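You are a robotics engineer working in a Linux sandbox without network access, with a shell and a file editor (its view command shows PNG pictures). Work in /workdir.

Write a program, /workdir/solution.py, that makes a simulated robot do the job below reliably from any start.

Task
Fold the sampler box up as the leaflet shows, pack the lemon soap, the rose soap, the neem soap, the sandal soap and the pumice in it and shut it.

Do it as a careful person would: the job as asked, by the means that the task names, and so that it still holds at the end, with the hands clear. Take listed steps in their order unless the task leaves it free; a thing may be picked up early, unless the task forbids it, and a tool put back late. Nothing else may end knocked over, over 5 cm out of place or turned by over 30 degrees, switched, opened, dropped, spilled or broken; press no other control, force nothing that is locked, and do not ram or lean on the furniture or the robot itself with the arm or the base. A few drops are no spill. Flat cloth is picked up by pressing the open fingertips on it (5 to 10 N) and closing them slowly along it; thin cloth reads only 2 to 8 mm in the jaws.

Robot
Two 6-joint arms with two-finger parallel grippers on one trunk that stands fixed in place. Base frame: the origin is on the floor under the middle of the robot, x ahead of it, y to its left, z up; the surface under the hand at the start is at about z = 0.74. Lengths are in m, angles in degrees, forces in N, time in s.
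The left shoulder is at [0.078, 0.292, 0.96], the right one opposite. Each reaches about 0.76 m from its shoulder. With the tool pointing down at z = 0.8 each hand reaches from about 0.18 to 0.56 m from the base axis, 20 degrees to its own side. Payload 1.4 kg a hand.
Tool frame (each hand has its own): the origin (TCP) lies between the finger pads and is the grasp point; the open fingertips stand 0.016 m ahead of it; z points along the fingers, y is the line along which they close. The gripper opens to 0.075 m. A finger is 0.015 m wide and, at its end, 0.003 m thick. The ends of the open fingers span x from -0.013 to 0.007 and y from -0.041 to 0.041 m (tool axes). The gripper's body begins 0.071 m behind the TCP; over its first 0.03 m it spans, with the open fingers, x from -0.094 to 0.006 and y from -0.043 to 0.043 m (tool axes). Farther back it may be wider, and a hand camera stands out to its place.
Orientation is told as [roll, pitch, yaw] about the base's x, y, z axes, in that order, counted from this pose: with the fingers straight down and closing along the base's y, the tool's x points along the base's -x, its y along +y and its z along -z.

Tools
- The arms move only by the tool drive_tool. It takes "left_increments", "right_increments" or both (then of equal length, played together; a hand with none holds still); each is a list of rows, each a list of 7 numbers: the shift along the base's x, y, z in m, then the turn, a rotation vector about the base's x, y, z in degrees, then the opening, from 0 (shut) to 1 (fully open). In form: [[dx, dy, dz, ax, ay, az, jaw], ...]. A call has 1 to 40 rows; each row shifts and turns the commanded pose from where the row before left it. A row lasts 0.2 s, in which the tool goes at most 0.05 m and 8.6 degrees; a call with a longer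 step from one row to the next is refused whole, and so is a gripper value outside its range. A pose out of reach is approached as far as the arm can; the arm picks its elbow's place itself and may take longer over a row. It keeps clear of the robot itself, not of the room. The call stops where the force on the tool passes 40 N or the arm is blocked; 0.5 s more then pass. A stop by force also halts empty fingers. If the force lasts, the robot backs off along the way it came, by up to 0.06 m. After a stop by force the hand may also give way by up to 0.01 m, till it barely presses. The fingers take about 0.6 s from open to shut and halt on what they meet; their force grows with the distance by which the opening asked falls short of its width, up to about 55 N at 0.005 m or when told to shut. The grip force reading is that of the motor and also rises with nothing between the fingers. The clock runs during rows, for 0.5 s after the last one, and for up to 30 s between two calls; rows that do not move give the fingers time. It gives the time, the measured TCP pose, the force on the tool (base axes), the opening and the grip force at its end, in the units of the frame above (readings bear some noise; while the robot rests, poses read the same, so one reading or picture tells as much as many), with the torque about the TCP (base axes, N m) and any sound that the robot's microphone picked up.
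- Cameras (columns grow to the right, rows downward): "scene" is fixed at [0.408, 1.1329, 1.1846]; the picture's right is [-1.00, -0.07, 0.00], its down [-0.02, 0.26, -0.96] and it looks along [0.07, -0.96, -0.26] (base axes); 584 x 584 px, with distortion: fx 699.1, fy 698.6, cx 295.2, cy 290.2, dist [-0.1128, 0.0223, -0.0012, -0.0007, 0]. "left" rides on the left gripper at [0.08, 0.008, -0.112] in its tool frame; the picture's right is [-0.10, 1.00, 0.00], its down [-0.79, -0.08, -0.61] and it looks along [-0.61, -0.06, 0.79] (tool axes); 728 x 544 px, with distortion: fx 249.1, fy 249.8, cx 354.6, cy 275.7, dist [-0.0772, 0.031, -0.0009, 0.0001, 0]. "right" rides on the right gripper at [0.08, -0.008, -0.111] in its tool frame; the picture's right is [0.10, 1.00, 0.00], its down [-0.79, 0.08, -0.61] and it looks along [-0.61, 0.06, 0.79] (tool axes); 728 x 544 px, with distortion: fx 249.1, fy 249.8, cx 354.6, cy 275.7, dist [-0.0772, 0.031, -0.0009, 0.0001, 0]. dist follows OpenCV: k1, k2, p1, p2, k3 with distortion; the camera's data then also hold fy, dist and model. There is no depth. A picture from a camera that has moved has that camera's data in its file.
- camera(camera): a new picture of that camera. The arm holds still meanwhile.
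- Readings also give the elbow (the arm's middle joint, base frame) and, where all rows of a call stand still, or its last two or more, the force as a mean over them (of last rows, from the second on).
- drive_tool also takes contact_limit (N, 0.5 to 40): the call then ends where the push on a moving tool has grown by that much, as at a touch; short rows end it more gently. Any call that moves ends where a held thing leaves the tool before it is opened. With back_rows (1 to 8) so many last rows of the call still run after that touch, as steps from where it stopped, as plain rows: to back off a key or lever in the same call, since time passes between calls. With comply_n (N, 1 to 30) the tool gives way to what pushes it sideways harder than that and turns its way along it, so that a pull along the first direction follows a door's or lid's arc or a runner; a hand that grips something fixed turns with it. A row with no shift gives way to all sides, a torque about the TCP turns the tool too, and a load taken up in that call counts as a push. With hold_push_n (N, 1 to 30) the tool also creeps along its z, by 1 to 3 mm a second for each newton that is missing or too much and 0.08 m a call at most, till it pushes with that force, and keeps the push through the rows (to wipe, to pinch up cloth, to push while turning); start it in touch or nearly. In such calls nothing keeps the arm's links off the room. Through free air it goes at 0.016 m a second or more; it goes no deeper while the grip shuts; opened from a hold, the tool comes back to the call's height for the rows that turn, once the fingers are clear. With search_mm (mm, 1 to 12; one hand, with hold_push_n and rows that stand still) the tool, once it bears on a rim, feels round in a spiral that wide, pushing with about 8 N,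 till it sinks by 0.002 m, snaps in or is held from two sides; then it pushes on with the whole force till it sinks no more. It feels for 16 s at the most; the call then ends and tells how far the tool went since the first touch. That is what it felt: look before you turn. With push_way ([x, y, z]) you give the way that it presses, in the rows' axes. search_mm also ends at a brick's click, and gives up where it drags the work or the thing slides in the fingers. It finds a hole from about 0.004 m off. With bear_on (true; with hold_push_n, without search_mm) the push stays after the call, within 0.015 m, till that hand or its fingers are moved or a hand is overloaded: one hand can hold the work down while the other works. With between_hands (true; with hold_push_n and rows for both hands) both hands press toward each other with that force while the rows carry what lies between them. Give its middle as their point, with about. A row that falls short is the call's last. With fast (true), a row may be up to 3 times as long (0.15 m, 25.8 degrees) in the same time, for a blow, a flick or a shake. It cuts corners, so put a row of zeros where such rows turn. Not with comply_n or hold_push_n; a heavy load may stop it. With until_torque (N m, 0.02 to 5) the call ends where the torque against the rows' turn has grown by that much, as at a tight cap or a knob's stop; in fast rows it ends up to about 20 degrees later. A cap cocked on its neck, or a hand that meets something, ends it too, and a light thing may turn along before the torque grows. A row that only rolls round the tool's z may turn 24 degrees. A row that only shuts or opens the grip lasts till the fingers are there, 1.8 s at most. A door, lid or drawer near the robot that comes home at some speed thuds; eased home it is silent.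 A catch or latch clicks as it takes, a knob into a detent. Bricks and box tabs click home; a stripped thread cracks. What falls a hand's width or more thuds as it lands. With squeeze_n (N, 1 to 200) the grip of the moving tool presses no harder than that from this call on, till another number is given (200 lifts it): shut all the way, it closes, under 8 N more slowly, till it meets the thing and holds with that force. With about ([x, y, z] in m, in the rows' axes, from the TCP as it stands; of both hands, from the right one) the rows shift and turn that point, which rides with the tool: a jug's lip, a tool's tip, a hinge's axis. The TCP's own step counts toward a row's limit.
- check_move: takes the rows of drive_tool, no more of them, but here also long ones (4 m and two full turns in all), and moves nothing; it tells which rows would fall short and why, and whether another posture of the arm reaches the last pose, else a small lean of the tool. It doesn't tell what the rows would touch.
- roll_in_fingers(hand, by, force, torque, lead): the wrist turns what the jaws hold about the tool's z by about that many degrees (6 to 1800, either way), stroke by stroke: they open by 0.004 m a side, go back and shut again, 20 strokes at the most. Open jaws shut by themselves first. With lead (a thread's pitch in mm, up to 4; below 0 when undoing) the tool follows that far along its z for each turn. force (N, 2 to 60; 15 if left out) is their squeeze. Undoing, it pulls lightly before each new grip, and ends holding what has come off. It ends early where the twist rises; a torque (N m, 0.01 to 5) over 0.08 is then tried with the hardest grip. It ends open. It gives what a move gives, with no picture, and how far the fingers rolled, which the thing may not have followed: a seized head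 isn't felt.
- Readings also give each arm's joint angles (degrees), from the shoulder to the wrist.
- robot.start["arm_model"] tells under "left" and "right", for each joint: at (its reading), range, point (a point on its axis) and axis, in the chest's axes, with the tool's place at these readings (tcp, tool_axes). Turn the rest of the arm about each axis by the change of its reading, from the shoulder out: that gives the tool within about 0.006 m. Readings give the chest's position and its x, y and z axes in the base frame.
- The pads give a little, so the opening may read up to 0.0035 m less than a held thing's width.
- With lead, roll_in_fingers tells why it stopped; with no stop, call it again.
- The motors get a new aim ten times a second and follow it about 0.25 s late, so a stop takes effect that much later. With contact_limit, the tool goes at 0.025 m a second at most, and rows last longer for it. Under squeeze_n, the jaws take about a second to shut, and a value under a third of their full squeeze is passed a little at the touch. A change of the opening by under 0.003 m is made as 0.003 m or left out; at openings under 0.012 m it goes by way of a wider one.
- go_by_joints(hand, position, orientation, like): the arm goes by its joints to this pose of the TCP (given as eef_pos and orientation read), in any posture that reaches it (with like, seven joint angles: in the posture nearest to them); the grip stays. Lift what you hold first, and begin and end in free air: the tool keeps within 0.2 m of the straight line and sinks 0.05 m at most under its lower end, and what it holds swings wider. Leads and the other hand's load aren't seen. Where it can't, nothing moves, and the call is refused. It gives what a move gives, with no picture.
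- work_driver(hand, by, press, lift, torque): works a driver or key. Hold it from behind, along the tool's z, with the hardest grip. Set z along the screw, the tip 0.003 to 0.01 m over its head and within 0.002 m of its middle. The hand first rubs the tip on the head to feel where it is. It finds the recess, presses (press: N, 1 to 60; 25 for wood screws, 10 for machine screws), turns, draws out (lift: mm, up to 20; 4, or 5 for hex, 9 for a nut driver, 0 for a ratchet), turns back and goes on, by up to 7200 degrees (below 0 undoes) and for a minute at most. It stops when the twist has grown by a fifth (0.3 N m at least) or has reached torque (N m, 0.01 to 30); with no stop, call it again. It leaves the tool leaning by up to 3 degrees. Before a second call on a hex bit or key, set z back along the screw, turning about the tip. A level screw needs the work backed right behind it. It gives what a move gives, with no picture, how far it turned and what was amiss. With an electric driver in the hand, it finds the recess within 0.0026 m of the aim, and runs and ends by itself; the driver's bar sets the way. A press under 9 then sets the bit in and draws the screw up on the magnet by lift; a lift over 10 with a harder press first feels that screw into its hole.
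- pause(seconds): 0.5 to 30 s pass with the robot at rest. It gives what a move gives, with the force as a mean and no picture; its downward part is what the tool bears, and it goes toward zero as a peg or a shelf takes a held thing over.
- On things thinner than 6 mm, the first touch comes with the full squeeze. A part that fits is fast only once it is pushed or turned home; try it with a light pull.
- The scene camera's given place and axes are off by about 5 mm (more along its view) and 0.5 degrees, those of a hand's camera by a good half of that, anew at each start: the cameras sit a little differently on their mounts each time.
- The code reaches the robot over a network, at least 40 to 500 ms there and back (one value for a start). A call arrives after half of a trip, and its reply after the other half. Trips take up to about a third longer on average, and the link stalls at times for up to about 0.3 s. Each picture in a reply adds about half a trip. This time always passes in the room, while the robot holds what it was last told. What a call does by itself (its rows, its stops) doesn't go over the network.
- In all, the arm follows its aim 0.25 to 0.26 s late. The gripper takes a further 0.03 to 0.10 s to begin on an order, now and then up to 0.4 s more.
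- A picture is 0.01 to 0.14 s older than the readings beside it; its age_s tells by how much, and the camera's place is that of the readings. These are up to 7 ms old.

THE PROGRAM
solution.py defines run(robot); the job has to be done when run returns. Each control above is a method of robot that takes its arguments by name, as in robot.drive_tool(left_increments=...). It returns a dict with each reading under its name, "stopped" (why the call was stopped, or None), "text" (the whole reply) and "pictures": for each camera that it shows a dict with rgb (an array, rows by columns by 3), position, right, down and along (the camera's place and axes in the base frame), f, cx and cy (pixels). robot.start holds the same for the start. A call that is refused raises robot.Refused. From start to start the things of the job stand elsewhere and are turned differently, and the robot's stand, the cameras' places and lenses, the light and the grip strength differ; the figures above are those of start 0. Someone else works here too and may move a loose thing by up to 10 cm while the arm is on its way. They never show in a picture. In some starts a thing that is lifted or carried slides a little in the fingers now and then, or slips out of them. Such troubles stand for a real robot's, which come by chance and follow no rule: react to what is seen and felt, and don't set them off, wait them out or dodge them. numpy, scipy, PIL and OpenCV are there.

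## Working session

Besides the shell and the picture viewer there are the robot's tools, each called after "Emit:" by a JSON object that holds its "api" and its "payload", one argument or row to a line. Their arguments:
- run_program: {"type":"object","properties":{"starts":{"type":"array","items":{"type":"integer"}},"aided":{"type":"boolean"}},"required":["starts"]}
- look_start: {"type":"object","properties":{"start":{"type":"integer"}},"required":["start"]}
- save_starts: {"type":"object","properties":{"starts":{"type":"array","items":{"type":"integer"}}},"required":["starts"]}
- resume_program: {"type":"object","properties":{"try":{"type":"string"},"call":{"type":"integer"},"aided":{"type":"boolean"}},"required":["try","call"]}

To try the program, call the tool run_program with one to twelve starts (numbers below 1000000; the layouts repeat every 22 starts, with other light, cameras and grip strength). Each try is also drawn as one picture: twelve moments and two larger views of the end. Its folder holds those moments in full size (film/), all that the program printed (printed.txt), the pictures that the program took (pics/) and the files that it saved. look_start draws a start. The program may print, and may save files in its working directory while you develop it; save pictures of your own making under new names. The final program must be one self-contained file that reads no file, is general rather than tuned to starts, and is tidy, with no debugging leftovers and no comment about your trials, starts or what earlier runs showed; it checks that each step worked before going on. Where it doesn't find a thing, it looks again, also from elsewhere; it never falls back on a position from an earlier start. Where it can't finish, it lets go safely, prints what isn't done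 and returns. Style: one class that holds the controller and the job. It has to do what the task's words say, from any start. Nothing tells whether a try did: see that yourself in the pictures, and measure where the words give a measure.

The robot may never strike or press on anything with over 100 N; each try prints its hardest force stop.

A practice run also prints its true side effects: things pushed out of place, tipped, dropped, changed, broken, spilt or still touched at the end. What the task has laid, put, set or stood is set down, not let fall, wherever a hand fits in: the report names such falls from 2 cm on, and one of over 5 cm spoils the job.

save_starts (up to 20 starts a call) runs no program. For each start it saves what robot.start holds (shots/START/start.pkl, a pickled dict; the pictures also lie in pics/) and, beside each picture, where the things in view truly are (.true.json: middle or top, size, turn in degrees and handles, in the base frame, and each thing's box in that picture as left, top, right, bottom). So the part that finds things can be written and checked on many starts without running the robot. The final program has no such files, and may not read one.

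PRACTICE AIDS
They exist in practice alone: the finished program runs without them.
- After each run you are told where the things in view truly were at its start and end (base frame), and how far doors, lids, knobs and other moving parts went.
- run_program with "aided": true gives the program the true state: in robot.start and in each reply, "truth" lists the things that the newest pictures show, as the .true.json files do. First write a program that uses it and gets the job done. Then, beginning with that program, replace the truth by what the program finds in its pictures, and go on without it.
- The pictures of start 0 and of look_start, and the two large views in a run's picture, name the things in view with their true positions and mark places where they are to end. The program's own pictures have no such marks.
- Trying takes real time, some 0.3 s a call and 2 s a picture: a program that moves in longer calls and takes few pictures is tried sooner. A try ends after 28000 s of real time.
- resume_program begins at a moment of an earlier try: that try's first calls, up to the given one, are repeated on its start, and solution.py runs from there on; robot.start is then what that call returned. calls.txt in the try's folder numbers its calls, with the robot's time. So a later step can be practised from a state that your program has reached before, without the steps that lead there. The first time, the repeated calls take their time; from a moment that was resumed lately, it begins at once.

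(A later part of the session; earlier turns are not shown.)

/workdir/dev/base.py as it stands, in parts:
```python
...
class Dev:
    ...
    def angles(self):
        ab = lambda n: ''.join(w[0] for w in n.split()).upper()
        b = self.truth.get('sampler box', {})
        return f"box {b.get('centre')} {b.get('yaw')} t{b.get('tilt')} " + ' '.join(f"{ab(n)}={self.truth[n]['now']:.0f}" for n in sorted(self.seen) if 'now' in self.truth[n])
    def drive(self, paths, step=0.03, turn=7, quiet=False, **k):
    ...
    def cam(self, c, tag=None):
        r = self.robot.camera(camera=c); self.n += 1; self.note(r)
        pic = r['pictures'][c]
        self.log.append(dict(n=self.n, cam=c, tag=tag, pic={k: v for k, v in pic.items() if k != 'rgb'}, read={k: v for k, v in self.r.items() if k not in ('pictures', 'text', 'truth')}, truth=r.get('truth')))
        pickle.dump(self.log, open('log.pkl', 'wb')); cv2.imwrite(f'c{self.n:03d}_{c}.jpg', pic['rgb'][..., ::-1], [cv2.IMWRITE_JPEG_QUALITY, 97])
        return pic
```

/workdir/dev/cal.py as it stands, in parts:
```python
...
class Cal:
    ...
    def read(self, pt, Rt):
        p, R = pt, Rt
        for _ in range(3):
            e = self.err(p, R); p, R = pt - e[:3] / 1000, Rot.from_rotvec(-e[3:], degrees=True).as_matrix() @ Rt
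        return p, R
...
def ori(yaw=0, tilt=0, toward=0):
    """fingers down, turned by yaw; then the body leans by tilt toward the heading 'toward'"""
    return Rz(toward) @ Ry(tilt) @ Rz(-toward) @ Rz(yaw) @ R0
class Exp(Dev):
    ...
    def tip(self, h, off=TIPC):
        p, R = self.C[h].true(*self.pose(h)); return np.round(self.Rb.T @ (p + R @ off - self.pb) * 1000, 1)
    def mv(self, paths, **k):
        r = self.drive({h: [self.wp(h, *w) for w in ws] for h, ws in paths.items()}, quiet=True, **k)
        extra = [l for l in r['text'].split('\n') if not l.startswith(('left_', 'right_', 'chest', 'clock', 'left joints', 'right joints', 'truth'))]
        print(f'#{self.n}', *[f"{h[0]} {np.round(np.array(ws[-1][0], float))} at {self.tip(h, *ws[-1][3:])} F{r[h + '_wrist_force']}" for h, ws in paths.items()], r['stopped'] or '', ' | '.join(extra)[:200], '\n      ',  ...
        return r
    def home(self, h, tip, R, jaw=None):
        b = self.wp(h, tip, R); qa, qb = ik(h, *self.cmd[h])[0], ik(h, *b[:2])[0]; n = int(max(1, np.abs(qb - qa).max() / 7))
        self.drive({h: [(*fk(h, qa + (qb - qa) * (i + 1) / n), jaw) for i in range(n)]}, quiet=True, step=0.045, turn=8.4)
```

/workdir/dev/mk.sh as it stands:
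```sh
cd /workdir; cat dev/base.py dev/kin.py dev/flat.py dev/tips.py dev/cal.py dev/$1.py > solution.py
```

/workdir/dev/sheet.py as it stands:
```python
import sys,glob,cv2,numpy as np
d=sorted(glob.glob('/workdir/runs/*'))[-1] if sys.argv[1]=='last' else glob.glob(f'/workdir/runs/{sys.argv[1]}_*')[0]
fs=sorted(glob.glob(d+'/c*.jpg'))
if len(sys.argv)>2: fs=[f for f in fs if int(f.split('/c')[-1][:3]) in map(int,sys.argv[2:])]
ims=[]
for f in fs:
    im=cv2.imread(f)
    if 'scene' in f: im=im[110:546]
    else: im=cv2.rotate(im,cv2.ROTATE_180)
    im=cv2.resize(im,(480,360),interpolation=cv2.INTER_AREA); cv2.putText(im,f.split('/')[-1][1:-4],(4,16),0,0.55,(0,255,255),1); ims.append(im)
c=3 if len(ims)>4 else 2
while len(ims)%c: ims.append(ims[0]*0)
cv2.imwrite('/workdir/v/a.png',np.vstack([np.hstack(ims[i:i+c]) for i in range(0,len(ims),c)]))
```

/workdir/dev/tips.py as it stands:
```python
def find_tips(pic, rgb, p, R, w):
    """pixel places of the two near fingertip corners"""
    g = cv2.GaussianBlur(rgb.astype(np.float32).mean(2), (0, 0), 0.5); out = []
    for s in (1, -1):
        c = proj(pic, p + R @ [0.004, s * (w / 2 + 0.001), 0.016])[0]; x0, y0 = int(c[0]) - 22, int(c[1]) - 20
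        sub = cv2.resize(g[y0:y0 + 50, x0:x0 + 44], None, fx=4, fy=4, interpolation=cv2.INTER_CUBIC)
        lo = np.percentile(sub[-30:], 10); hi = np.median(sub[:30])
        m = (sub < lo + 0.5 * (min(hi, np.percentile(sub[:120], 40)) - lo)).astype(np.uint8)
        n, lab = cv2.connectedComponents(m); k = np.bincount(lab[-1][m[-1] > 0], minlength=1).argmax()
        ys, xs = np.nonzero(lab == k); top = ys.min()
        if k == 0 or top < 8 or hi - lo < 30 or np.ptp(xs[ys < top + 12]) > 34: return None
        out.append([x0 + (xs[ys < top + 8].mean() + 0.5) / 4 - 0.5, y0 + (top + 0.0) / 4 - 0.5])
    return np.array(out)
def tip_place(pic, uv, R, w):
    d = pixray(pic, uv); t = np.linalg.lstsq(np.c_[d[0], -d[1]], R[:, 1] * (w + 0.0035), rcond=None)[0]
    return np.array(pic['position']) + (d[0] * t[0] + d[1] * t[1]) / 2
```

Emit:
{"api": "run_program", "payload": {
  "starts": [20],
  "aided": true
}}

```text
start 20: the program ran to its end; ended at 42 s after 37 calls; force stops 0; side effects: sampler is still touched; picture: runs/009_start20/film.png
truly, at the start (base frame, m): sampler box middle [0.349, -0.086, 0.741], turned -91.0 degrees; lemon soap middle [0.315, 0.197, 0.749], turned 10.0 degrees; sampler box inside top [0.35, -0.086, 0.743], turned -91.0 degrees; rose soap middle [0.394, -0.285, 0.749], turned 177.0 degrees; neem soap middle [0.589, 0.128, 0.749], turned 51.0 degrees; sandal soap middle [0.283, -0.295, 0.749], turned -59.0 degrees; pumice middle [0.36, 0.101, 0.749], turned -167.0 degrees; sampler box right side middle [0.347, -0.192, 0.741], turned to -0.0 degrees (shut 90.0, open 0.0); sampler box left front ear middle [0.26, 0.022, 0.741], turned to -0.0 degrees (shut 90.0, open 0.0); sampler box left side middle [0.35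, 0.021, 0.741], turned to -0.0 degrees (shut 90.0, open 0.0); sampler box right front ear middle [0.257, -0.19, 0.741], turned to -0.0 degrees (shut 90.0, open 0.0); sampler box right back ear middle [0.436, -0.193, 0.741], turned to 0.0 degrees (shut 90.0, open 0.0); sampler box front wall middle [0.259, -0.084, 0.741], turned to -0.0 degrees (shut 90.0, open 0.0); sampler box back wall middle [0.438, -0.087, 0.741], turned to -0.0 degrees (shut 90.0, open 0.0); sampler box wall top middle [0.232, -0.084, 0.741], turned to -0.0 degrees (shut 90.0, open 0.0); sampler box inner wall middle [0.204, -0.083, 0.741], turned to 0.0 degrees (shut 90.0, open 0.0)
truly, at the end (base frame, m): sampler box middle [0.349, -0.087, 0.741], turned -91.0 degrees; lemon soap middle [0.315, 0.197, 0.749], turned 10.0 degrees; sampler box inside top [0.351, -0.087, 0.743], turned -91.0 degrees; rose soap middle [0.394, -0.285, 0.749], turned 177.0 degrees; neem soap middle [0.589, 0.128, 0.749], turned 51.0 degrees; sandal soap middle [0.283, -0.295, 0.749], turned -59.0 degrees; pumice middle [0.36, 0.101, 0.749], turned -167.0 degrees; sampler box right side middle [0.347, -0.193, 0.742], turned to 1.1 degrees (shut 90.0, open 0.0); sampler box left side middle [0.351, 0.019, 0.742], turned to 0.0 degrees (shut 90.0, open 0.0); sampler box front wall middle [0.26, -0.086, 0.742], turned to 0.0 degrees (shut 90.0, open 0.0); sampler box back wall middle [0.438, -0.089, 0.741], turned to 0.0 degrees (shut 90.0, open 0.0); sampler box right front ear middle [0.257, -0.192, 0.742], turned to 0.0 degrees (shut 90.0, open 0.0); sampler box right back ear middle [0.436, -0.195, 0.742], turned to 0.0 degrees (shut 90.0, open 0.0); sampler box left front ear middle [0.26, 0.02, 0.742], turned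 to 0.0 degrees (shut 90.0, open 0.0); sampler box left back ear middle [0.439, 0.017, 0.742], turned to 0.0 degrees (shut 90.0, open 0.0); sampler box wall top middle [0.232, -0.085, 0.742], turned to -0.0 degrees (shut 90.0, open 0.0)
truly, parts that move: sampler box right side turns from 90 (shut) to 0 (open) degrees: -0 at the start, -0 to 1.1 on the way, 1.1 at the end; sampler box left front ear turns from 90 (shut) to 0 (open) degrees: -0 at the start, -0 to -0 on the way, 0 at the end; sampler box left side turns from 90 (shut) to 0 (open) degrees: -0 at the start, -0 to -0 on the way, 0 at the end; sampler box right front ear turns from 90 (shut) to 0 (open) degrees: -0 at the start, -0 to -0 on the way, 0 at the end; sampler box right back ear turns from 90 (shut) to 0 (open) degrees: 0 at the start, 0 to 0 on the way, 0 at the end; sampler box front wall turns from 90 (shut) to 0 (open) degrees: -0 at the start, -0 to -0 on the way, 0 at the end; sampler box back wall turns from 90 (shut) to 0 (open) degrees: -0 at the start, -0 to -0 on the way, 0 at the end; sampler box wall top turns from 90 (shut) to 0 (open) degrees: -0 at the start, -0 to -0 on the way, -0 at the end
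```

```bash
cd /workdir; cat $(ls -d runs/*|tail -1)/log.txt | sed 's/ [A-Z]*=-\?0\b//g' | paste - - | sed 's/  */ /g' | cut -c1-220; python3 dev/sheet.py last
```

```text
#4 l [ 0. 20. 10.] at [ 0.6 20.2 10.7] F[0.0, 0.3, 1.0] 	 box [0.349, -0.086, 0.741] -91.0 t0
#5 l [ 0. 20. 5.] at [ 0.4 20.4 5.6] F[-1.0, 1.1, 0.7] 	 box [0.349, -0.086, 0.741] -91.0 t0
#6 l [ 0. 20. 3.] at [ 0.9 20.5 4.4] F[0.6, -0.1, 0.6] 	 box [0.349, -0.086, 0.741] -91.0 t0
#7 l [ 0. 20. 1.] at [ 0.4 20.7 2.6] F[0.0, 0.9, 1.8] 	 box [0.349, -0.086, 0.741] -91.0 t0
#8 l [ 0. 20. -1.] at [-0.3 19.3 1.8] F[-0.9, 2.9, 3.7] 	 box [0.349, -0.086, 0.741] -91.0 t0
#9 l [ 0. 20. -3.] at [-0.9 18.8 1.5] F[-1.4, 1.9, 5.4] 	 box [0.349, -0.086, 0.741] -91.0 t0
#10 r [ 0. -140. 8.] at [ 1. -141.3 9.4] F[-0.5, 0.3, 0.5] 	 box [0.349, -0.086, 0.741] -91.0 t0
#11 r [ 0. -140. 4.] at [ 0.3 -141.2 5. ] F[-0.4, -0.2, 1.3] 	 box [0.349, -0.086, 0.741] -91.0 t0
#12 r [ 0. -140. 2.] at [ 0.4 -141.1 3.1] F[0.0, 0.5, 0.5] 	 box [0.349, -0.086, 0.741] -91.0 t0
#13 r [ 0. -140. 0.] at [ -0.2 -141.1 0.9] F[0.7, -0.5, -0.1] 	 box [0.349, -0.086, 0.741] -91.0 t0
#15 r [ 0. -134. 0.] at [ -0.9 -135. 1.3] F[-0.3, -0.1, -0.3] 	 box [0.349, -0.086, 0.741] -91.0 t0
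#16 r [ 0. -131. 0.] at [ 0.2 -131.9 1.2] F[0.4, 0.2, -0.8] 	 box [0.349, -0.086, 0.741] -91.0 t0
#17 r [ 0. -128. 0.] at [ -0. -131.7 0.2] F[-1.2, -1.8, 1.1] 	 box [0.349, -0.086, 0.741] -91.0 t0
#18 r [ 0. -127. 8.] at [ 0.3 -129.6 7.2] F[-0.5, 0.2, -1.0] 	 box [0.349, -0.086, 0.741] -91.0 t0 RS=1
#19 r [ 0. -125. 16.] at [ -0.1 -126.5 14.2] F[0.7, -0.6, -1.5] 	 box [0.349, -0.086, 0.741] -91.0 t0 RS=1
#20 r [ 0. -121. 23.] at [ 0.1 -122.7 22. ] F[1.0, -0.3, -0.6] 	 box [0.349, -0.087, 0.741] -91.0 t0 RS=1
#21 r [ 0. -114. 33.] at [ -0.8 -115.5 30.9] F[-1.0, 0.0, -0.9] 	 box [0.349, -0.087, 0.741] -91.0 t0 RS=1
#24 r [ 0. -100. 33.] at [ -0.5 -101.4 33.5] F[-0.2, 0.2, -0.3] 	 box [0.349, -0.087, 0.741] -91.0 t0 RS=1
#25 r [ 0. -85. 33.] at [ -0.9 -85.7 33.1] F[-0.3, -0.1, -0.2] 	 box [0.349, -0.087, 0.741] -91.0 t0 RS=1
#26 r [ 0. -140. 33.] at [ 0.4 -139.7 33.7] F[0.3, 0.8, -0.9] 	 box [0.349, -0.087, 0.741] -91.0 t0 RS=1
box [0.349, -0.087, 0.741] -91.0 t0 RS=1	#28 r [ 0. -75. 30.] at [ -1.2 -73.9 30.8] F[-1.1, -0.3, 0.2] 
 box [0.349, -0.087, 0.741] -91.0 t0 RS=1	#29 r [ 0. -130. 33.] at [ 0.1 -129.6 33.2] F[-1.9, -0.4, 0.3] 
 box [0.349, -0.087, 0.741] -91.0 t0 RS=1	#30 r [ 0. -65. 30.] at [ 0. -64.7 29.9] F[-1.1, 0.0, 0.6] 
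 box [0.349, -0.087, 0.741] -91.0 t0 RS=1	#31 r [ 0. -130. 33.] at [ -1.3 -129.8 32.7] F[0.2, 0.1, -0.3] 
 box [0.349, -0.087, 0.741] -91.0 t0 RS=1	#32 r [ 0. -55. 30.] at [ -2.6 -55.5 29.3] F[-0.2, -0.5, 0.0] 
 box [0.349, -0.087, 0.741] -91.0 t0 RS=1	#33 r [ 0. -130. 33.] at [ -0.6 -130.6 31.6] F[0.5, -0.3, -0.2] 
 box [0.349, -0.087, 0.741] -91.0 t0 RS=1	box [0.349, -0.087, 0.741] -91.0 t0 RS=1
```

View /workdir/v/a.png

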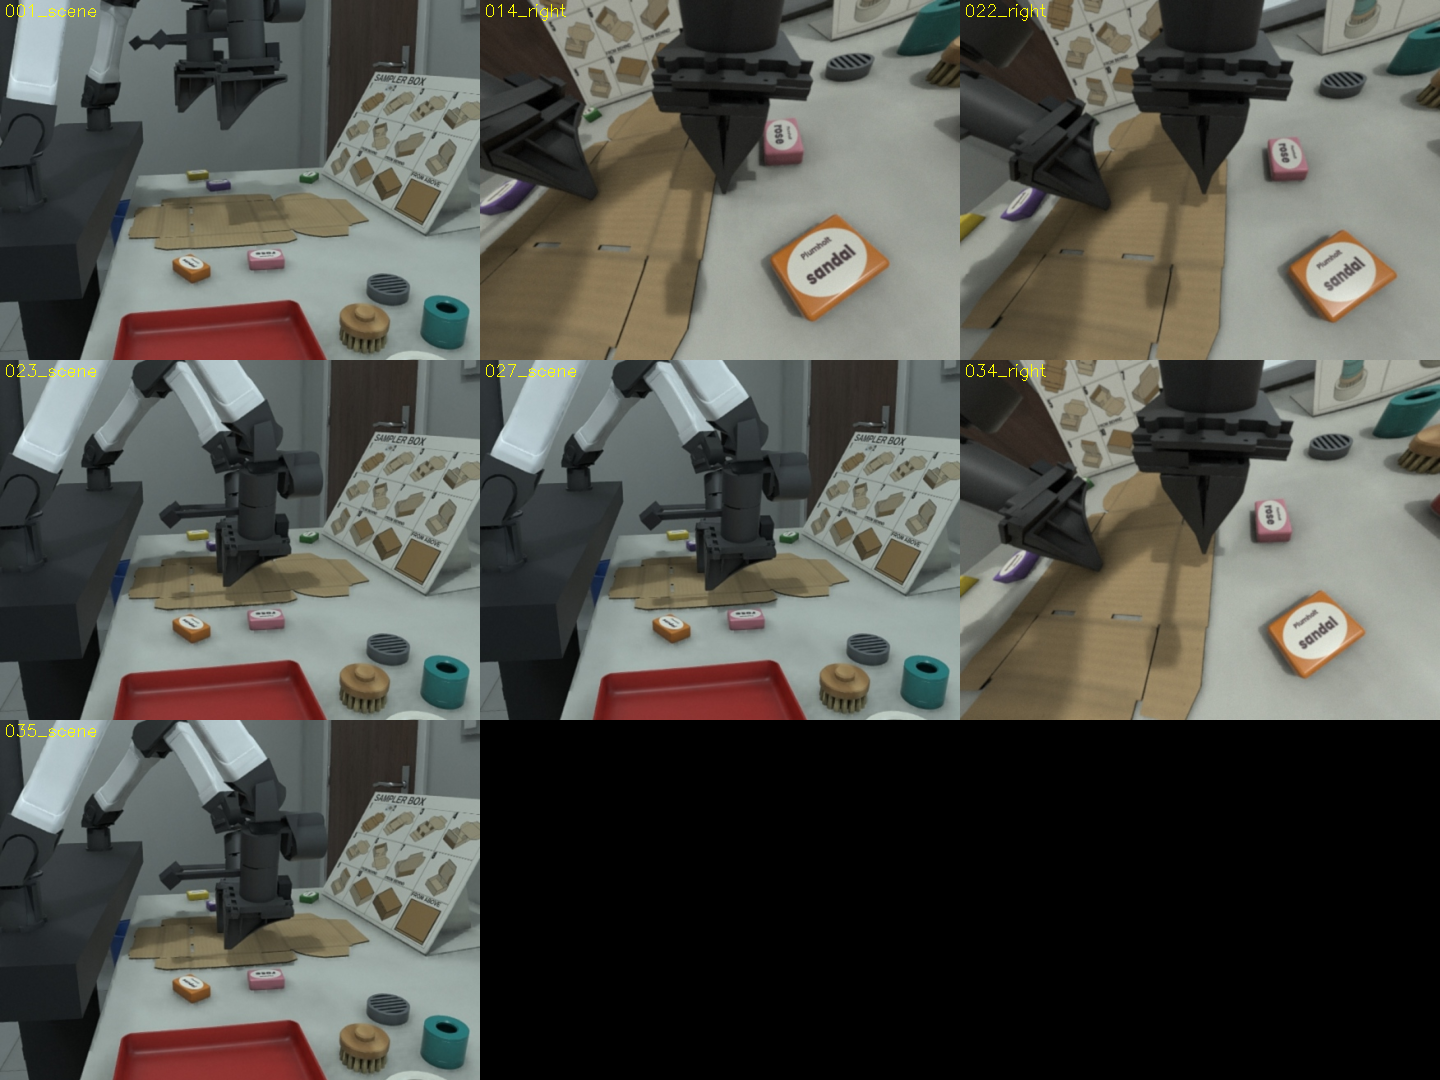

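```bash
cd /workdir; python3 - <<'E'
s=open('dev/base.py').read()
s=s.replace("""for n in sorted(self.seen) if 'now' in self.truth[n])""","""for n in sorted(self.seen) if abs(self.truth[n].get('now', 0)) > 0.5)""")
s=s.replace("""f"box {b.get('centre')} {b.get('yaw')} t{b.get('tilt')} \"""","""f"B{[round(c * 1000) for c in b.get('centre', [])]} {b.get('yaw'):.0f} t{b.get('tilt')} \"""")
open('dev/base.py','w').write(s)
s=open('dev/cal.py').read()
s=s.replace("""f"{h[0]} {np.round(np.array(ws[-1][0], float))} at {self.tip(h, *ws[-1][3:])} F{r[h + '_wrist_force']}\"""","""f"{h[0]} {','.join('%.0f' % a for a in ws[-1][0])} at {','.join('%.1f' % a for a in self.tip(h, *ws[-1][3:]))} F{','.join('%.0f' % a for a in self.Rb.T @ r[h + '_wrist_force'])}\"""").replace("""[:200], '\\n      ', self.angles())""","""[:200], self.angles())""")
open('dev/cal.py','w').write(s)
E
cat > dev/e4.py <<'E'
def run(robot):
    D = Exp(robot); D.cam('scene')
    L = ori(0, 30, 90)
    D.home('right', [0, -150, 80], ori(0, 15, -90), 0); D.home('left', [0, 20, 80], L, 0)
    D.mv({'left': [([0, 20, 10], L)]}); D.mv({'left': [([0, 20, -8], L)]}, step=0.006)
    for tilt, push in [(5, 7), (20, 7), (35, 7), (50, 7)]:
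        Rr = ori(0, tilt, -90); print('tilt', tilt, push)
        D.mv({'right': [([0, -142, 20], Rr), ([0, -142, 5], Rr)]}); D.mv({'right': [([0, -140, -4], Rr)]}, step=0.004)
        D.mv({'right': [([0, -132.5 + push, -2], Rr)]}, step=0.004)
        for a in (4, 8, 14, 25):
            D.mv({'right': [([0, -83.5 - (49 - push) * np.cos(np.radians(a)), -1 + 49 * np.sin(np.radians(a))], Rr)]}, step=0.003)
        D.cam('right')
        if D.truth['right side']['now'] > 10:
            D.mv({'right': [([0, -150, 25], Rr)]}); D.mv({'right': [([0, -150, 50], Rr), ([0, -115, 50], Rr), ([0, -120, 0], Rr), ([0, -120, 20], Rr)]})
E
sh dev/mk.sh e4
```

```text
(no output)
```

Emit:
{"api": "run_program", "payload": {
  "starts": [20],
  "aided": true
}}

```text
start 20: the program ran to its end; ended at 39 s after 37 calls; force stops 0; side effects: sampler is still touched; picture: runs/010_start20/film.png
truly, at the start (base frame, m): sampler box middle [0.349, -0.086, 0.741], turned -91.0 degrees; lemon soap middle [0.315, 0.197, 0.749], turned 10.0 degrees; sampler box inside top [0.35, -0.086, 0.743], turned -91.0 degrees; rose soap middle [0.394, -0.285, 0.749], turned 177.0 degrees; neem soap middle [0.589, 0.128, 0.749], turned 51.0 degrees; sandal soap middle [0.283, -0.295, 0.749], turned -59.0 degrees; pumice middle [0.36, 0.101, 0.749], turned -167.0 degrees; sampler box right side middle [0.347, -0.192, 0.741], turned to -0.0 degrees (shut 90.0, open 0.0); sampler box left front ear middle [0.26, 0.022, 0.741], turned to -0.0 degrees (shut 90.0, open 0.0); sampler box left side middle [0.35, 0.021, 0.741], turned to -0.0 degrees (shut 90.0, open 0.0); sampler box right front ear middle [0.257, -0.19, 0.741], turned to -0.0 degrees (shut 90.0, open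 0.0); sampler box right back ear middle [0.436, -0.193, 0.741], turned to 0.0 degrees (shut 90.0, open 0.0); sampler box front wall middle [0.259, -0.084, 0.741], turned to -0.0 degrees (shut 90.0, open 0.0); sampler box back wall middle [0.438, -0.087, 0.741], turned to -0.0 degrees (shut 90.0, open 0.0); sampler box wall top middle [0.232, -0.084, 0.741], turned to -0.0 degrees (shut 90.0, open 0.0); sampler box inner wall middle [0.204, -0.083, 0.741], turned to 0.0 degrees (shut 90.0, open 0.0)
truly, at the end (base frame, m): sampler box middle [0.349, -0.088, 0.741], turned -91.0 degrees; lemon soap middle [0.315, 0.197, 0.749], turned 10.0 degrees; sampler box inside top [0.351, -0.088, 0.743], turned -91.0 degrees; rose soap middle [0.394, -0.284, 0.749], turned 177.0 degrees; neem soap middle [0.589, 0.128, 0.749], turned 51.0 degrees; sandal soap middle [0.283, -0.295, 0.749], turned -59.0 degrees; pumice middle [0.36, 0.101, 0.749], turned -167.0 degrees; sampler box right side middle [0.347, -0.194, 0.742], turned to 0.0 degrees (shut 90.0, open 0.0); sampler box left side middle [0.351, 0.018, 0.742], turned to 0.0 degrees (shut 90.0, open 0.0); sampler box front wall middle [0.26, -0.087, 0.742], turned to 0.0 degrees (shut 90.0, open 0.0); sampler box back wall middle [0.439, -0.09, 0.741], turned to 0.0 degrees (shut 90.0, open 0.0); sampler box right back ear middle [0.436, -0.196, 0.742], turned to 0.0 degrees (shut 90.0, open 0.0); sampler box right front ear middle [0.257, -0.193, 0.742], turned to 0.0 degrees (shut 90.0, open 0.0); sampler box left back ear middle [0.44, 0.016, 0.742], turned to 0.0 degrees (shut 90.0, open 0.0); sampler box left front ear middle [0.261, 0.019, 0.742], turned to 0.0 degrees (shut 90.0, open 0.0); sampler box wall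 top middle [0.232, -0.086, 0.742], turned to -0.0 degrees (shut 90.0, open 0.0)
truly, parts that move: sampler box right side turns from 90 (shut) to 0 (open) degrees: -0 at the start, -0 to 4.1 on the way, 0 at the end; sampler box left front ear turns from 90 (shut) to 0 (open) degrees: -0 at the start, -0 to -0 on the way, 0 at the end; sampler box left side turns from 90 (shut) to 0 (open) degrees: -0 at the start, -0 to -0 on the way, 0 at the end; sampler box right front ear turns from 90 (shut) to 0 (open) degrees: -0 at the start, -0 to -0 on the way, 0 at the end; sampler box right back ear turns from 90 (shut) to 0 (open) degrees: 0 at the start, 0 to 0 on the way, 0 at the end; sampler box front wall turns from 90 (shut) to 0 (open) degrees: -0 at the start, -0 to -0 on the way, 0 at the end; sampler box back wall turns from 90 (shut) to 0 (open) degrees: -0 at the start, -0 to -0 on the way, 0 at the end; sampler box wall top turns from 90 (shut) to 0 (open) degrees: -0 at the start, -0 to -0 on the way, -0 at the end
```

```bash
cd /workdir; cat $(ls -d runs/*|tail -1)/log.txt
```

```text
#4 l 0,20,10 at 0.8,20.5,10.2 F-1,-0,1   B[349, -86, 741] -91 t0 
#5 l 0,20,-8 at -0.5,16.2,0.2 F0,3,8   B[349, -89, 741] -91 t0 
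tilt 5 7
#6 r 0,-142,5 at -0.9,-140.9,5.1 F-1,0,1   B[349, -89, 741] -91 t0 
#7 r 0,-140,-4 at -1.1,-140.1,-0.4 F1,-1,14   B[349, -89, 741] -91 t0 
#8 r 0,-126,-2 at -1.1,-134.4,0.2 F-0,-3,4   B[349, -89, 741] -91 t0 
#9 r 0,-125,2 at -0.9,-134.3,1.2 F0,-4,-1   B[349, -89, 741] -91 t0 RS=1
#10 r 0,-125,6 at -0.9,-134.3,4.2 F0,-3,-2   B[349, -89, 741] -91 t0 RS=4
#11 r 0,-124,11 at -0.8,-128.0,9.9 F1,0,-1   B[349, -89, 741] -91 t0 
#12 r 0,-122,20 at 0.8,-123.3,18.4 F0,0,-1   B[349, -89, 741] -91 t0 
tilt 20 7
#14 r 0,-142,5 at 0.1,-142.3,5.1 F-0,1,0   B[349, -89, 741] -91 t0 
#15 r 0,-140,-4 at 0.2,-140.8,-0.8 F1,-5,10   B[349, -89, 741] -91 t0 
#16 r 0,-126,-2 at -0.3,-139.3,-0.6 F2,-10,18   B[349, -89, 741] -91 t0 
#17 r 0,-125,2 at -1.7,-134.1,0.5 F-2,-3,1   B[349, -89, 741] -91 t0 
#18 r 0,-125,6 at -1.3,-133.9,2.7 F-0,-3,-2   B[349, -89, 741] -91 t0 RS=2
#19 r 0,-124,11 at 0.3,-126.5,9.2 F1,-1,-0   B[349, -89, 741] -91 t0 RS=1
#20 r 0,-122,20 at 0.8,-122.7,18.5 F2,1,-1   B[349, -89, 741] -91 t0 RS=1
tilt 35 7
#22 r 0,-142,5 at 0.1,-142.1,6.3 F-1,0,1   B[349, -89, 741] -91 t0 RS=1
#23 r 0,-140,-4 at 0.5,-141.2,-0.1 F-0,-4,8   B[349, -90, 741] -91 t0 RS=1
#24 r 0,-126,-2 at -0.2,-138.9,-0.7 F2,-17,20   B[349, -90, 741] -91 t0 RS=1
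#25 r 0,-125,2 at -0.5,-133.4,0.2 F1,-7,5   B[349, -89, 741] -91 t0 RS=1
#26 r 0,-125,6 at -0.4,-133.3,0.6 F1,-5,-0   B[349, -89, 741] -91 t0 RS=1
#27 r 0,-124,11 at 0.4,-126.6,8.4 F0,0,-2   B[349, -89, 741] -91 t0 RS=1
#28 r 0,-122,20 at 0.7,-123.2,16.9 F0,0,-1   B[349, -89, 741] -91 t0 RS=1
tilt 50 7
#30 r 0,-142,5 at -0.2,-142.5,5.5 F-0,0,-0   B[349, -89, 741] -91 t0 RS=1
#31 r 0,-140,-4 at 0.2,-140.9,0.4 F-2,-6,7   B[349, -90, 741] -91 t0 RS=1
#32 r 0,-126,-2 at 0.4,-132.4,0.6 F2,-18,12   B[349, -90, 741] -91 t0 RS=1
#33 r 0,-125,2 at 0.3,-132.5,0.9 F2,-15,9   B[349, -90, 741] -91 t0 RS=1
#34 r 0,-125,6 at -0.0,-131.8,1.2 F1,-9,4   B[349, -88, 741] -91 t0 RS=1
#35 r 0,-124,11 at 0.9,-131.0,3.4 F1,-6,-1   B[349, -88, 741] -91 t0 
#36 r 0,-122,20 at -0.1,-123.0,17.4 F0,-1,-1   B[349, -88, 741] -91 t0 
```

```bash
cd /workdir; ls dev runs | head -80; wc -l dev/*.py
```

```text
dev:
base.py
cal.py
calfit.py
calmodel.py
e1.py
e2.py
e3.py
e4.py
flat.py
kin.py
mk.sh
sheet.py
tips.py

runs:
002_start2
004_start5
005_start22
006_start22
007_start7
008_start20
009_start20
010_start20
   68 dev/base.py
   70 dev/cal.py
   19 dev/calfit.py
   40 dev/calmodel.py
   20 dev/e1.py
   11 dev/e2.py
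   26 dev/e3.py
   14 dev/e4.py
   42 dev/flat.py
   30 dev/kin.py
   13 dev/sheet.py
   16 dev/tips.py
  369 total
```

```bash
cd /workdir; cat dev/base.py dev/cal.py dev/e4.py; cat dev/mk.sh
```

```text
import numpy as np, cv2, time, os, pickle
from scipy.spatial.transform import Rotation as Rot
np.set_printoptions(precision=4, suppress=True, linewidth=200)
R0 = np.diag([-1.0, 1.0, -1.0])
def rpy2R(o): return Rot.from_euler('xyz', o, degrees=True).as_matrix() @ R0
def R2rpy(R): return Rot.from_matrix(R @ R0).as_euler('xyz', degrees=True)
def rot(axis, deg):
    a = np.array(axis, float); return Rot.from_rotvec(a / np.linalg.norm(a) * np.radians(deg)).as_matrix()
def pixray(pic, uv):
    K = np.array([[pic['f'], 0, pic['cx']], [0, pic['fy'], pic['cy']], [0, 0, 1]])
    n = cv2.undistortPointsIter(np.array(uv, float).reshape(-1, 1, 2), K, np.array(pic['dist'], float), None, None, (3, 40, 1e-9)).reshape(-1, 2)
    return n[:, :1] * np.array(pic['right']) + n[:, 1:] * np.array(pic['down']) + np.array(pic['along'])
def onplane(pic, uv, z=0.74):
    d = pixray(pic, uv); p = np.array(pic['position'])
    return p + d * ((z - p[2]) / d[:, 2:])
def proj(pic, P):
    q = np.atleast_2d(P) - np.array(pic['position'])
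    z = q @ np.array(pic['along']); x = q @ np.array(pic['right']) / z; y = q @ np.array(pic['down']) / z
    k1, k2, p1, p2, k3 = pic['dist']; r2 = x * x + y * y; f = 1 + k1 * r2 + k2 * r2 * r2
    return np.stack([pic['f'] * (x * f + 2 * p1 * x * y + p2 * (r2 + 2 * x * x)) + pic['cx'], pic['fy'] * (y * f + p1 * (r2 + 2 * y * y) + 2 * p2 * x * y) + pic['cy']], 1)

HANDS = ('left', 'right')
class Dev:
    def __init__(self, robot):
        self.robot = robot; self.r = robot.start; self.log = []; self.n = 0
        self.cmd = {h: [np.array(self.r[h + '_eef_pos']), rpy2R(self.r[h + '_orientation'])] for h in HANDS}
        self.jaw = {h: min(1, self.r[h + '_gripper_width'] / 0.075) for h in HANDS}
        self.truth = {}
        self.note(self.r)
    def note(self, r):
        for t in r.get('truth') or []: self.truth[t['name'].replace('sampler box ', '')] = t
        self.seen = [t['name'].replace('sampler box ', '') for t in r.get('truth') or []]
    def pose(self, h): return np.array(self.r[h + '_eef_pos']), rpy2R(self.r[h + '_orientation'])
    def angles(self):
        ab = lambda n: ''.join(w[0] for w in n.split()).upper()
        b = self.truth.get('sampler box', {})
        return f"B{[round(c * 1000) for c in b.get('centre', [])]} {b.get('yaw'):.0f} t{b.get('tilt')} " + ' '.join(f"{ab(n)}={self.truth[n]['now']:.0f}" for n in sorted(self.seen) if abs(self.truth[n].get('now', 0)) > 0.5)
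    def drive(self, paths, step=0.03, turn=7, quiet=False, **k):
        """paths: hand -> list of (p, R, jaw)"""
        rows = {h: [] for h in paths}; cur = {h: self.cmd[h] + [self.jaw[h]] for h in paths}
        for i in range(max(len(v) for v in paths.values())):
            tg = {h: v[min(i, len(v) - 1)] for h, v in paths.items()}
            d = {h: (np.array(tg[h][0]) - cur[h][0], Rot.from_matrix(tg[h][1] @ cur[h][1].T).as_rotvec(degrees=True)) for h in paths}
            n = int(max(max(1, np.ceil(np.linalg.norm(a) / step - 1e-6), np.ceil(np.linalg.norm(w) / turn - 1e-6)) for a, w in d.values()))
            for h in paths:
                j = cur[h][2] if tg[h][2] is None else tg[h][2]
                rows[h] += [[*map(float, d[h][0] / n), *map(float, d[h][1] / n), float(cur[h][2] + (j - cur[h][2]) * (m + 1) / n)] for m in range(n)]
                cur[h] = [np.array(tg[h][0], float), tg[h][1], j]
        N = len(next(iter(rows.values())))
        for a in range(0, N, 40):
            self.r = r = self.robot.drive_tool(**{h + '_increments': rows[h][a:a + 40] for h in paths}, **k); self.n += 1
            if r['stopped']: break
        self.note(r)
        extra = [l for l in r['text'].split('\n') if not l.startswith(('left_', 'right_', 'chest', 'clock', 'left joints', 'right joints', 'truth'))]
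        for h in paths:
            self.cmd[h] = cur[h][:2]; self.jaw[h] = cur[h][2]
            p, R = self.pose(h)
            if not quiet: print(f"#{self.n} {h[0]} {p} err {np.round((p - cur[h][0]) * 1000, 1)} rot {np.round(Rot.from_matrix(R @ cur[h][1].T).as_rotvec(degrees=True), 1)} F {r[h + '_wrist_force']} w {r[h + '_gripper_width']}", r['stopped'] or '', ' | '.join(extra)[:300])
            if r['stopped'] or np.linalg.norm(p - cur[h][0]) > 0.015: self.cmd[h] = [p, R]
        return r
    def go(self, h, p, R=None, jaw=None, **k):
        return self.drive({h: [(p, self.cmd[h][1] if R is None else R, jaw)]}, **k)
    def cam(self, c, tag=None):
        r = self.robot.camera(camera=c); self.n += 1; self.note(r)
        pic = r['pictures'][c]
        self.log.append(dict(n=self.n, cam=c, tag=tag, pic={k: v for k, v in pic.items() if k != 'rgb'}, read={k: v for k, v in self.r.items() if k not in ('pictures', 'text', 'truth')}, truth=r.get('truth')))
        pickle.dump(self.log, open('log.pkl', 'wb')); cv2.imwrite(f'c{self.n:03d}_{c}.jpg', pic['rgb'][..., ::-1], [cv2.IMWRITE_JPEG_QUALITY, 97])
        return pic
def cal_basis(h, q):
    p, R, (sh, el, wr, w5), (R1, R2, R3, R4, R5) = fk(h, q, True); b = np.array([0.06, 0.3 * SG[h], 0.92]); I = np.eye(3)
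    tw = lambda a, o: np.r_[np.cross(a, p - o) * 17.453, a]; lin = lambda a: np.r_[a, 0, 0, 0]
    J = [tw(a, o) for a, o in zip([I[2], R1[:, 1], R1[:, 1], R1[:, 1], R4[:, 0], R[:, 2]], [b, sh, el, wr, w5, w5])]
    return np.array([j * s for j, s in zip(J, [1.5, 1.5, 1.5, 4, 4, 4])] + [lin(a) * 8 for a in I] + [lin(a) * 1 for a in R.T] + [tw(a, p) * 0.4 for a in R.T] + [tw(a, b) * 0.7 for a in I[:2]]).T
class Cal:
    S = np.diag([2, 2, 1.5, 0.25, 0.25, 0.25]) ** 2
    def __init__(self, h): self.h = h; self.Q = []; self.Y = []; self.mount = np.zeros(3)
    def add(self, read, pic, x):
        h = self.h; p, R = np.array(read[h + '_eef_pos']), rpy2R(read[h + '_orientation'])
        dR = Rot.from_rotvec(x[3:]).as_matrix(); pt = pic['position'] + x[:3] + dR @ (p + R @ self.mount - pic['position'])
        self.Q.append(ik(h, p, R)[0]); self.Y.append(np.r_[(pt - p) * 1000, np.degrees(x[3:])])
    def solve(self):
        Q = np.array(self.Q); self.A = np.vstack([cal_basis(self.h, q) for q in Q])
        K = self.A @ self.A.T + np.kron(np.exp(-0.5 * ((Q[:, None] - Q[None]) ** 2).sum(2) / 25 ** 2), self.S) + np.diag(np.tile([0.8, 0.8, 0.6, 0.2, 0.2, 0.15], len(Q)) ** 2)
        self.al = np.linalg.solve(K, np.ravel(self.Y)); self.th = self.A.T @ self.al
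    def err(self, p, R):
        q = ik(self.h, p, R)[0]
        return cal_basis(self.h, q) @ self.th + self.S @ (np.exp(-0.5 * ((np.array(self.Q) - q) ** 2).sum(1) / 25 ** 2) @ self.al.reshape(-1, 6))
    def true(self, p, R):
        e = self.err(p, R); return p + e[:3] / 1000, Rot.from_rotvec(e[3:], degrees=True).as_matrix() @ R
    def read(self, pt, Rt):
        p, R = pt, Rt
        for _ in range(3):
            e = self.err(p, R); p, R = pt - e[:3] / 1000, Rot.from_rotvec(-e[3:], degrees=True).as_matrix() @ Rt
        return p, R
def load_cal(d):
    C = {h: Cal(h) for h in HANDS}; M = pickle.load(open(d + '/M.pkl', 'rb'))
    for h in HANDS:
        T = []
        for l, x, *_ in M:
            if l['cam'] != h: continue
            im = cv2.imread(f"{d}/c{l['n']:03d}_{h}.jpg"); p, R = np.array(l['read'][h + '_eef_pos']), rpy2R(l['read'][h + '_orientation']); w = l['read'][h + '_gripper_width']
            uv = find_tips(l['pic'], im, p, R, w)
            if uv is not None: T.append(R.T @ (tip_place(l['pic'], uv, R, w) - p))
        C[h].mount = np.median(T, 0) - [0.0056, 0, 0.0155]
        for l, x, *_ in M:
            if l['cam'] == h: C[h].add(l['read'], l['pic'], x)
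        C[h].solve()
    return C
TIPC = np.array([-0.002, 0, 0.016])
def ori(yaw=0, tilt=0, toward=0):
    """fingers down, turned by yaw; then the body leans by tilt toward the heading 'toward'"""
    return Rz(toward) @ Ry(tilt) @ Rz(-toward) @ Rz(yaw) @ R0
class Exp(Dev):
    def __init__(self, robot, cal='/workdir/runs/008_start20'):
        super().__init__(robot); import sys; sys.stdout = open('log.txt', 'w', buffering=1)
        f = cal + '/cal.pkl'
        if not os.path.exists(f): pickle.dump({h: c.__dict__ for h, c in load_cal(cal).items()}, open(f, 'wb'))
        self.C = {h: Cal(h) for h in HANDS}
        for h, d in pickle.load(open(f, 'rb')).items(): self.C[h].__dict__ = d
        self.frame()
    def frame(self):
        b = self.truth['sampler box']; self.pb = np.array(b['centre'][:2] + [0.74]); self.Rb = Rz(b['yaw'] + 90)
    def wp(self, h, tip, R, jaw=None, off=TIPC):
        """tip (mm, box frame, z from the table)"""
        Rw = self.Rb @ R; p, Rr = self.C[h].read(self.pb + self.Rb @ np.array(tip) / 1000 - Rw @ off, Rw)
        m = ik(h, p, Rr)[1]
        if m < 2: print('   REACH', h, tip, np.round(ik(h, p, Rr)[0]))
        return p, Rr, jaw
    def tip(self, h, off=TIPC):
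        p, R = self.C[h].true(*self.pose(h)); return np.round(self.Rb.T @ (p + R @ off - self.pb) * 1000, 1)
    def mv(self, paths, **k):
        r = self.drive({h: [self.wp(h, *w) for w in ws] for h, ws in paths.items()}, quiet=True, **k)
        extra = [l for l in r['text'].split('\n') if not l.startswith(('left_', 'right_', 'chest', 'clock', 'left joints', 'right joints', 'truth'))]
        print(f'#{self.n}', *[f"{h[0]} {','.join('%.0f' % a for a in ws[-1][0])} at {','.join('%.1f' % a for a in self.tip(h, *ws[-1][3:]))} F{','.join('%.0f' % a for a in self.Rb.T @ r[h + '_wrist_force'])}" for h, ws in paths.items()], r['stopped'] or '', ' | '.join(extra)[:200], self.angles())
        return r
    def home(self, h, tip, R, jaw=None):
        b = self.wp(h, tip, R); qa, qb = ik(h, *self.cmd[h])[0], ik(h, *b[:2])[0]; n = int(max(1, np.abs(qb - qa).max() / 7))
        self.drive({h: [(*fk(h, qa + (qb - qa) * (i + 1) / n), jaw) for i in range(n)]}, quiet=True, step=0.045, turn=8.4)
def run(robot):
    D = Exp(robot); D.cam('scene')
    L = ori(0, 30, 90)
    D.home('right', [0, -150, 80], ori(0, 15, -90), 0); D.home('left', [0, 20, 80], L, 0)
    D.mv({'left': [([0, 20, 10], L)]}); D.mv({'left': [([0, 20, -8], L)]}, step=0.006)
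    for tilt, push in [(5, 7), (20, 7), (35, 7), (50, 7)]:
        Rr = ori(0, tilt, -90); print('tilt', tilt, push)
        D.mv({'right': [([0, -142, 20], Rr), ([0, -142, 5], Rr)]}); D.mv({'right': [([0, -140, -4], Rr)]}, step=0.004)
        D.mv({'right': [([0, -132.5 + push, -2], Rr)]}, step=0.004)
        for a in (4, 8, 14, 25):
            D.mv({'right': [([0, -83.5 - (49 - push) * np.cos(np.radians(a)), -1 + 49 * np.sin(np.radians(a))], Rr)]}, step=0.003)
        D.cam('right')
        if D.truth['right side']['now'] > 10:
            D.mv({'right': [([0, -150, 25], Rr)]}); D.mv({'right': [([0, -150, 50], Rr), ([0, -115, 50], Rr), ([0, -120, 0], Rr), ([0, -120, 20], Rr)]})
cd /workdir; cat dev/base.py dev/kin.py dev/flat.py dev/tips.py dev/cal.py dev/$1.py > solution.py
```

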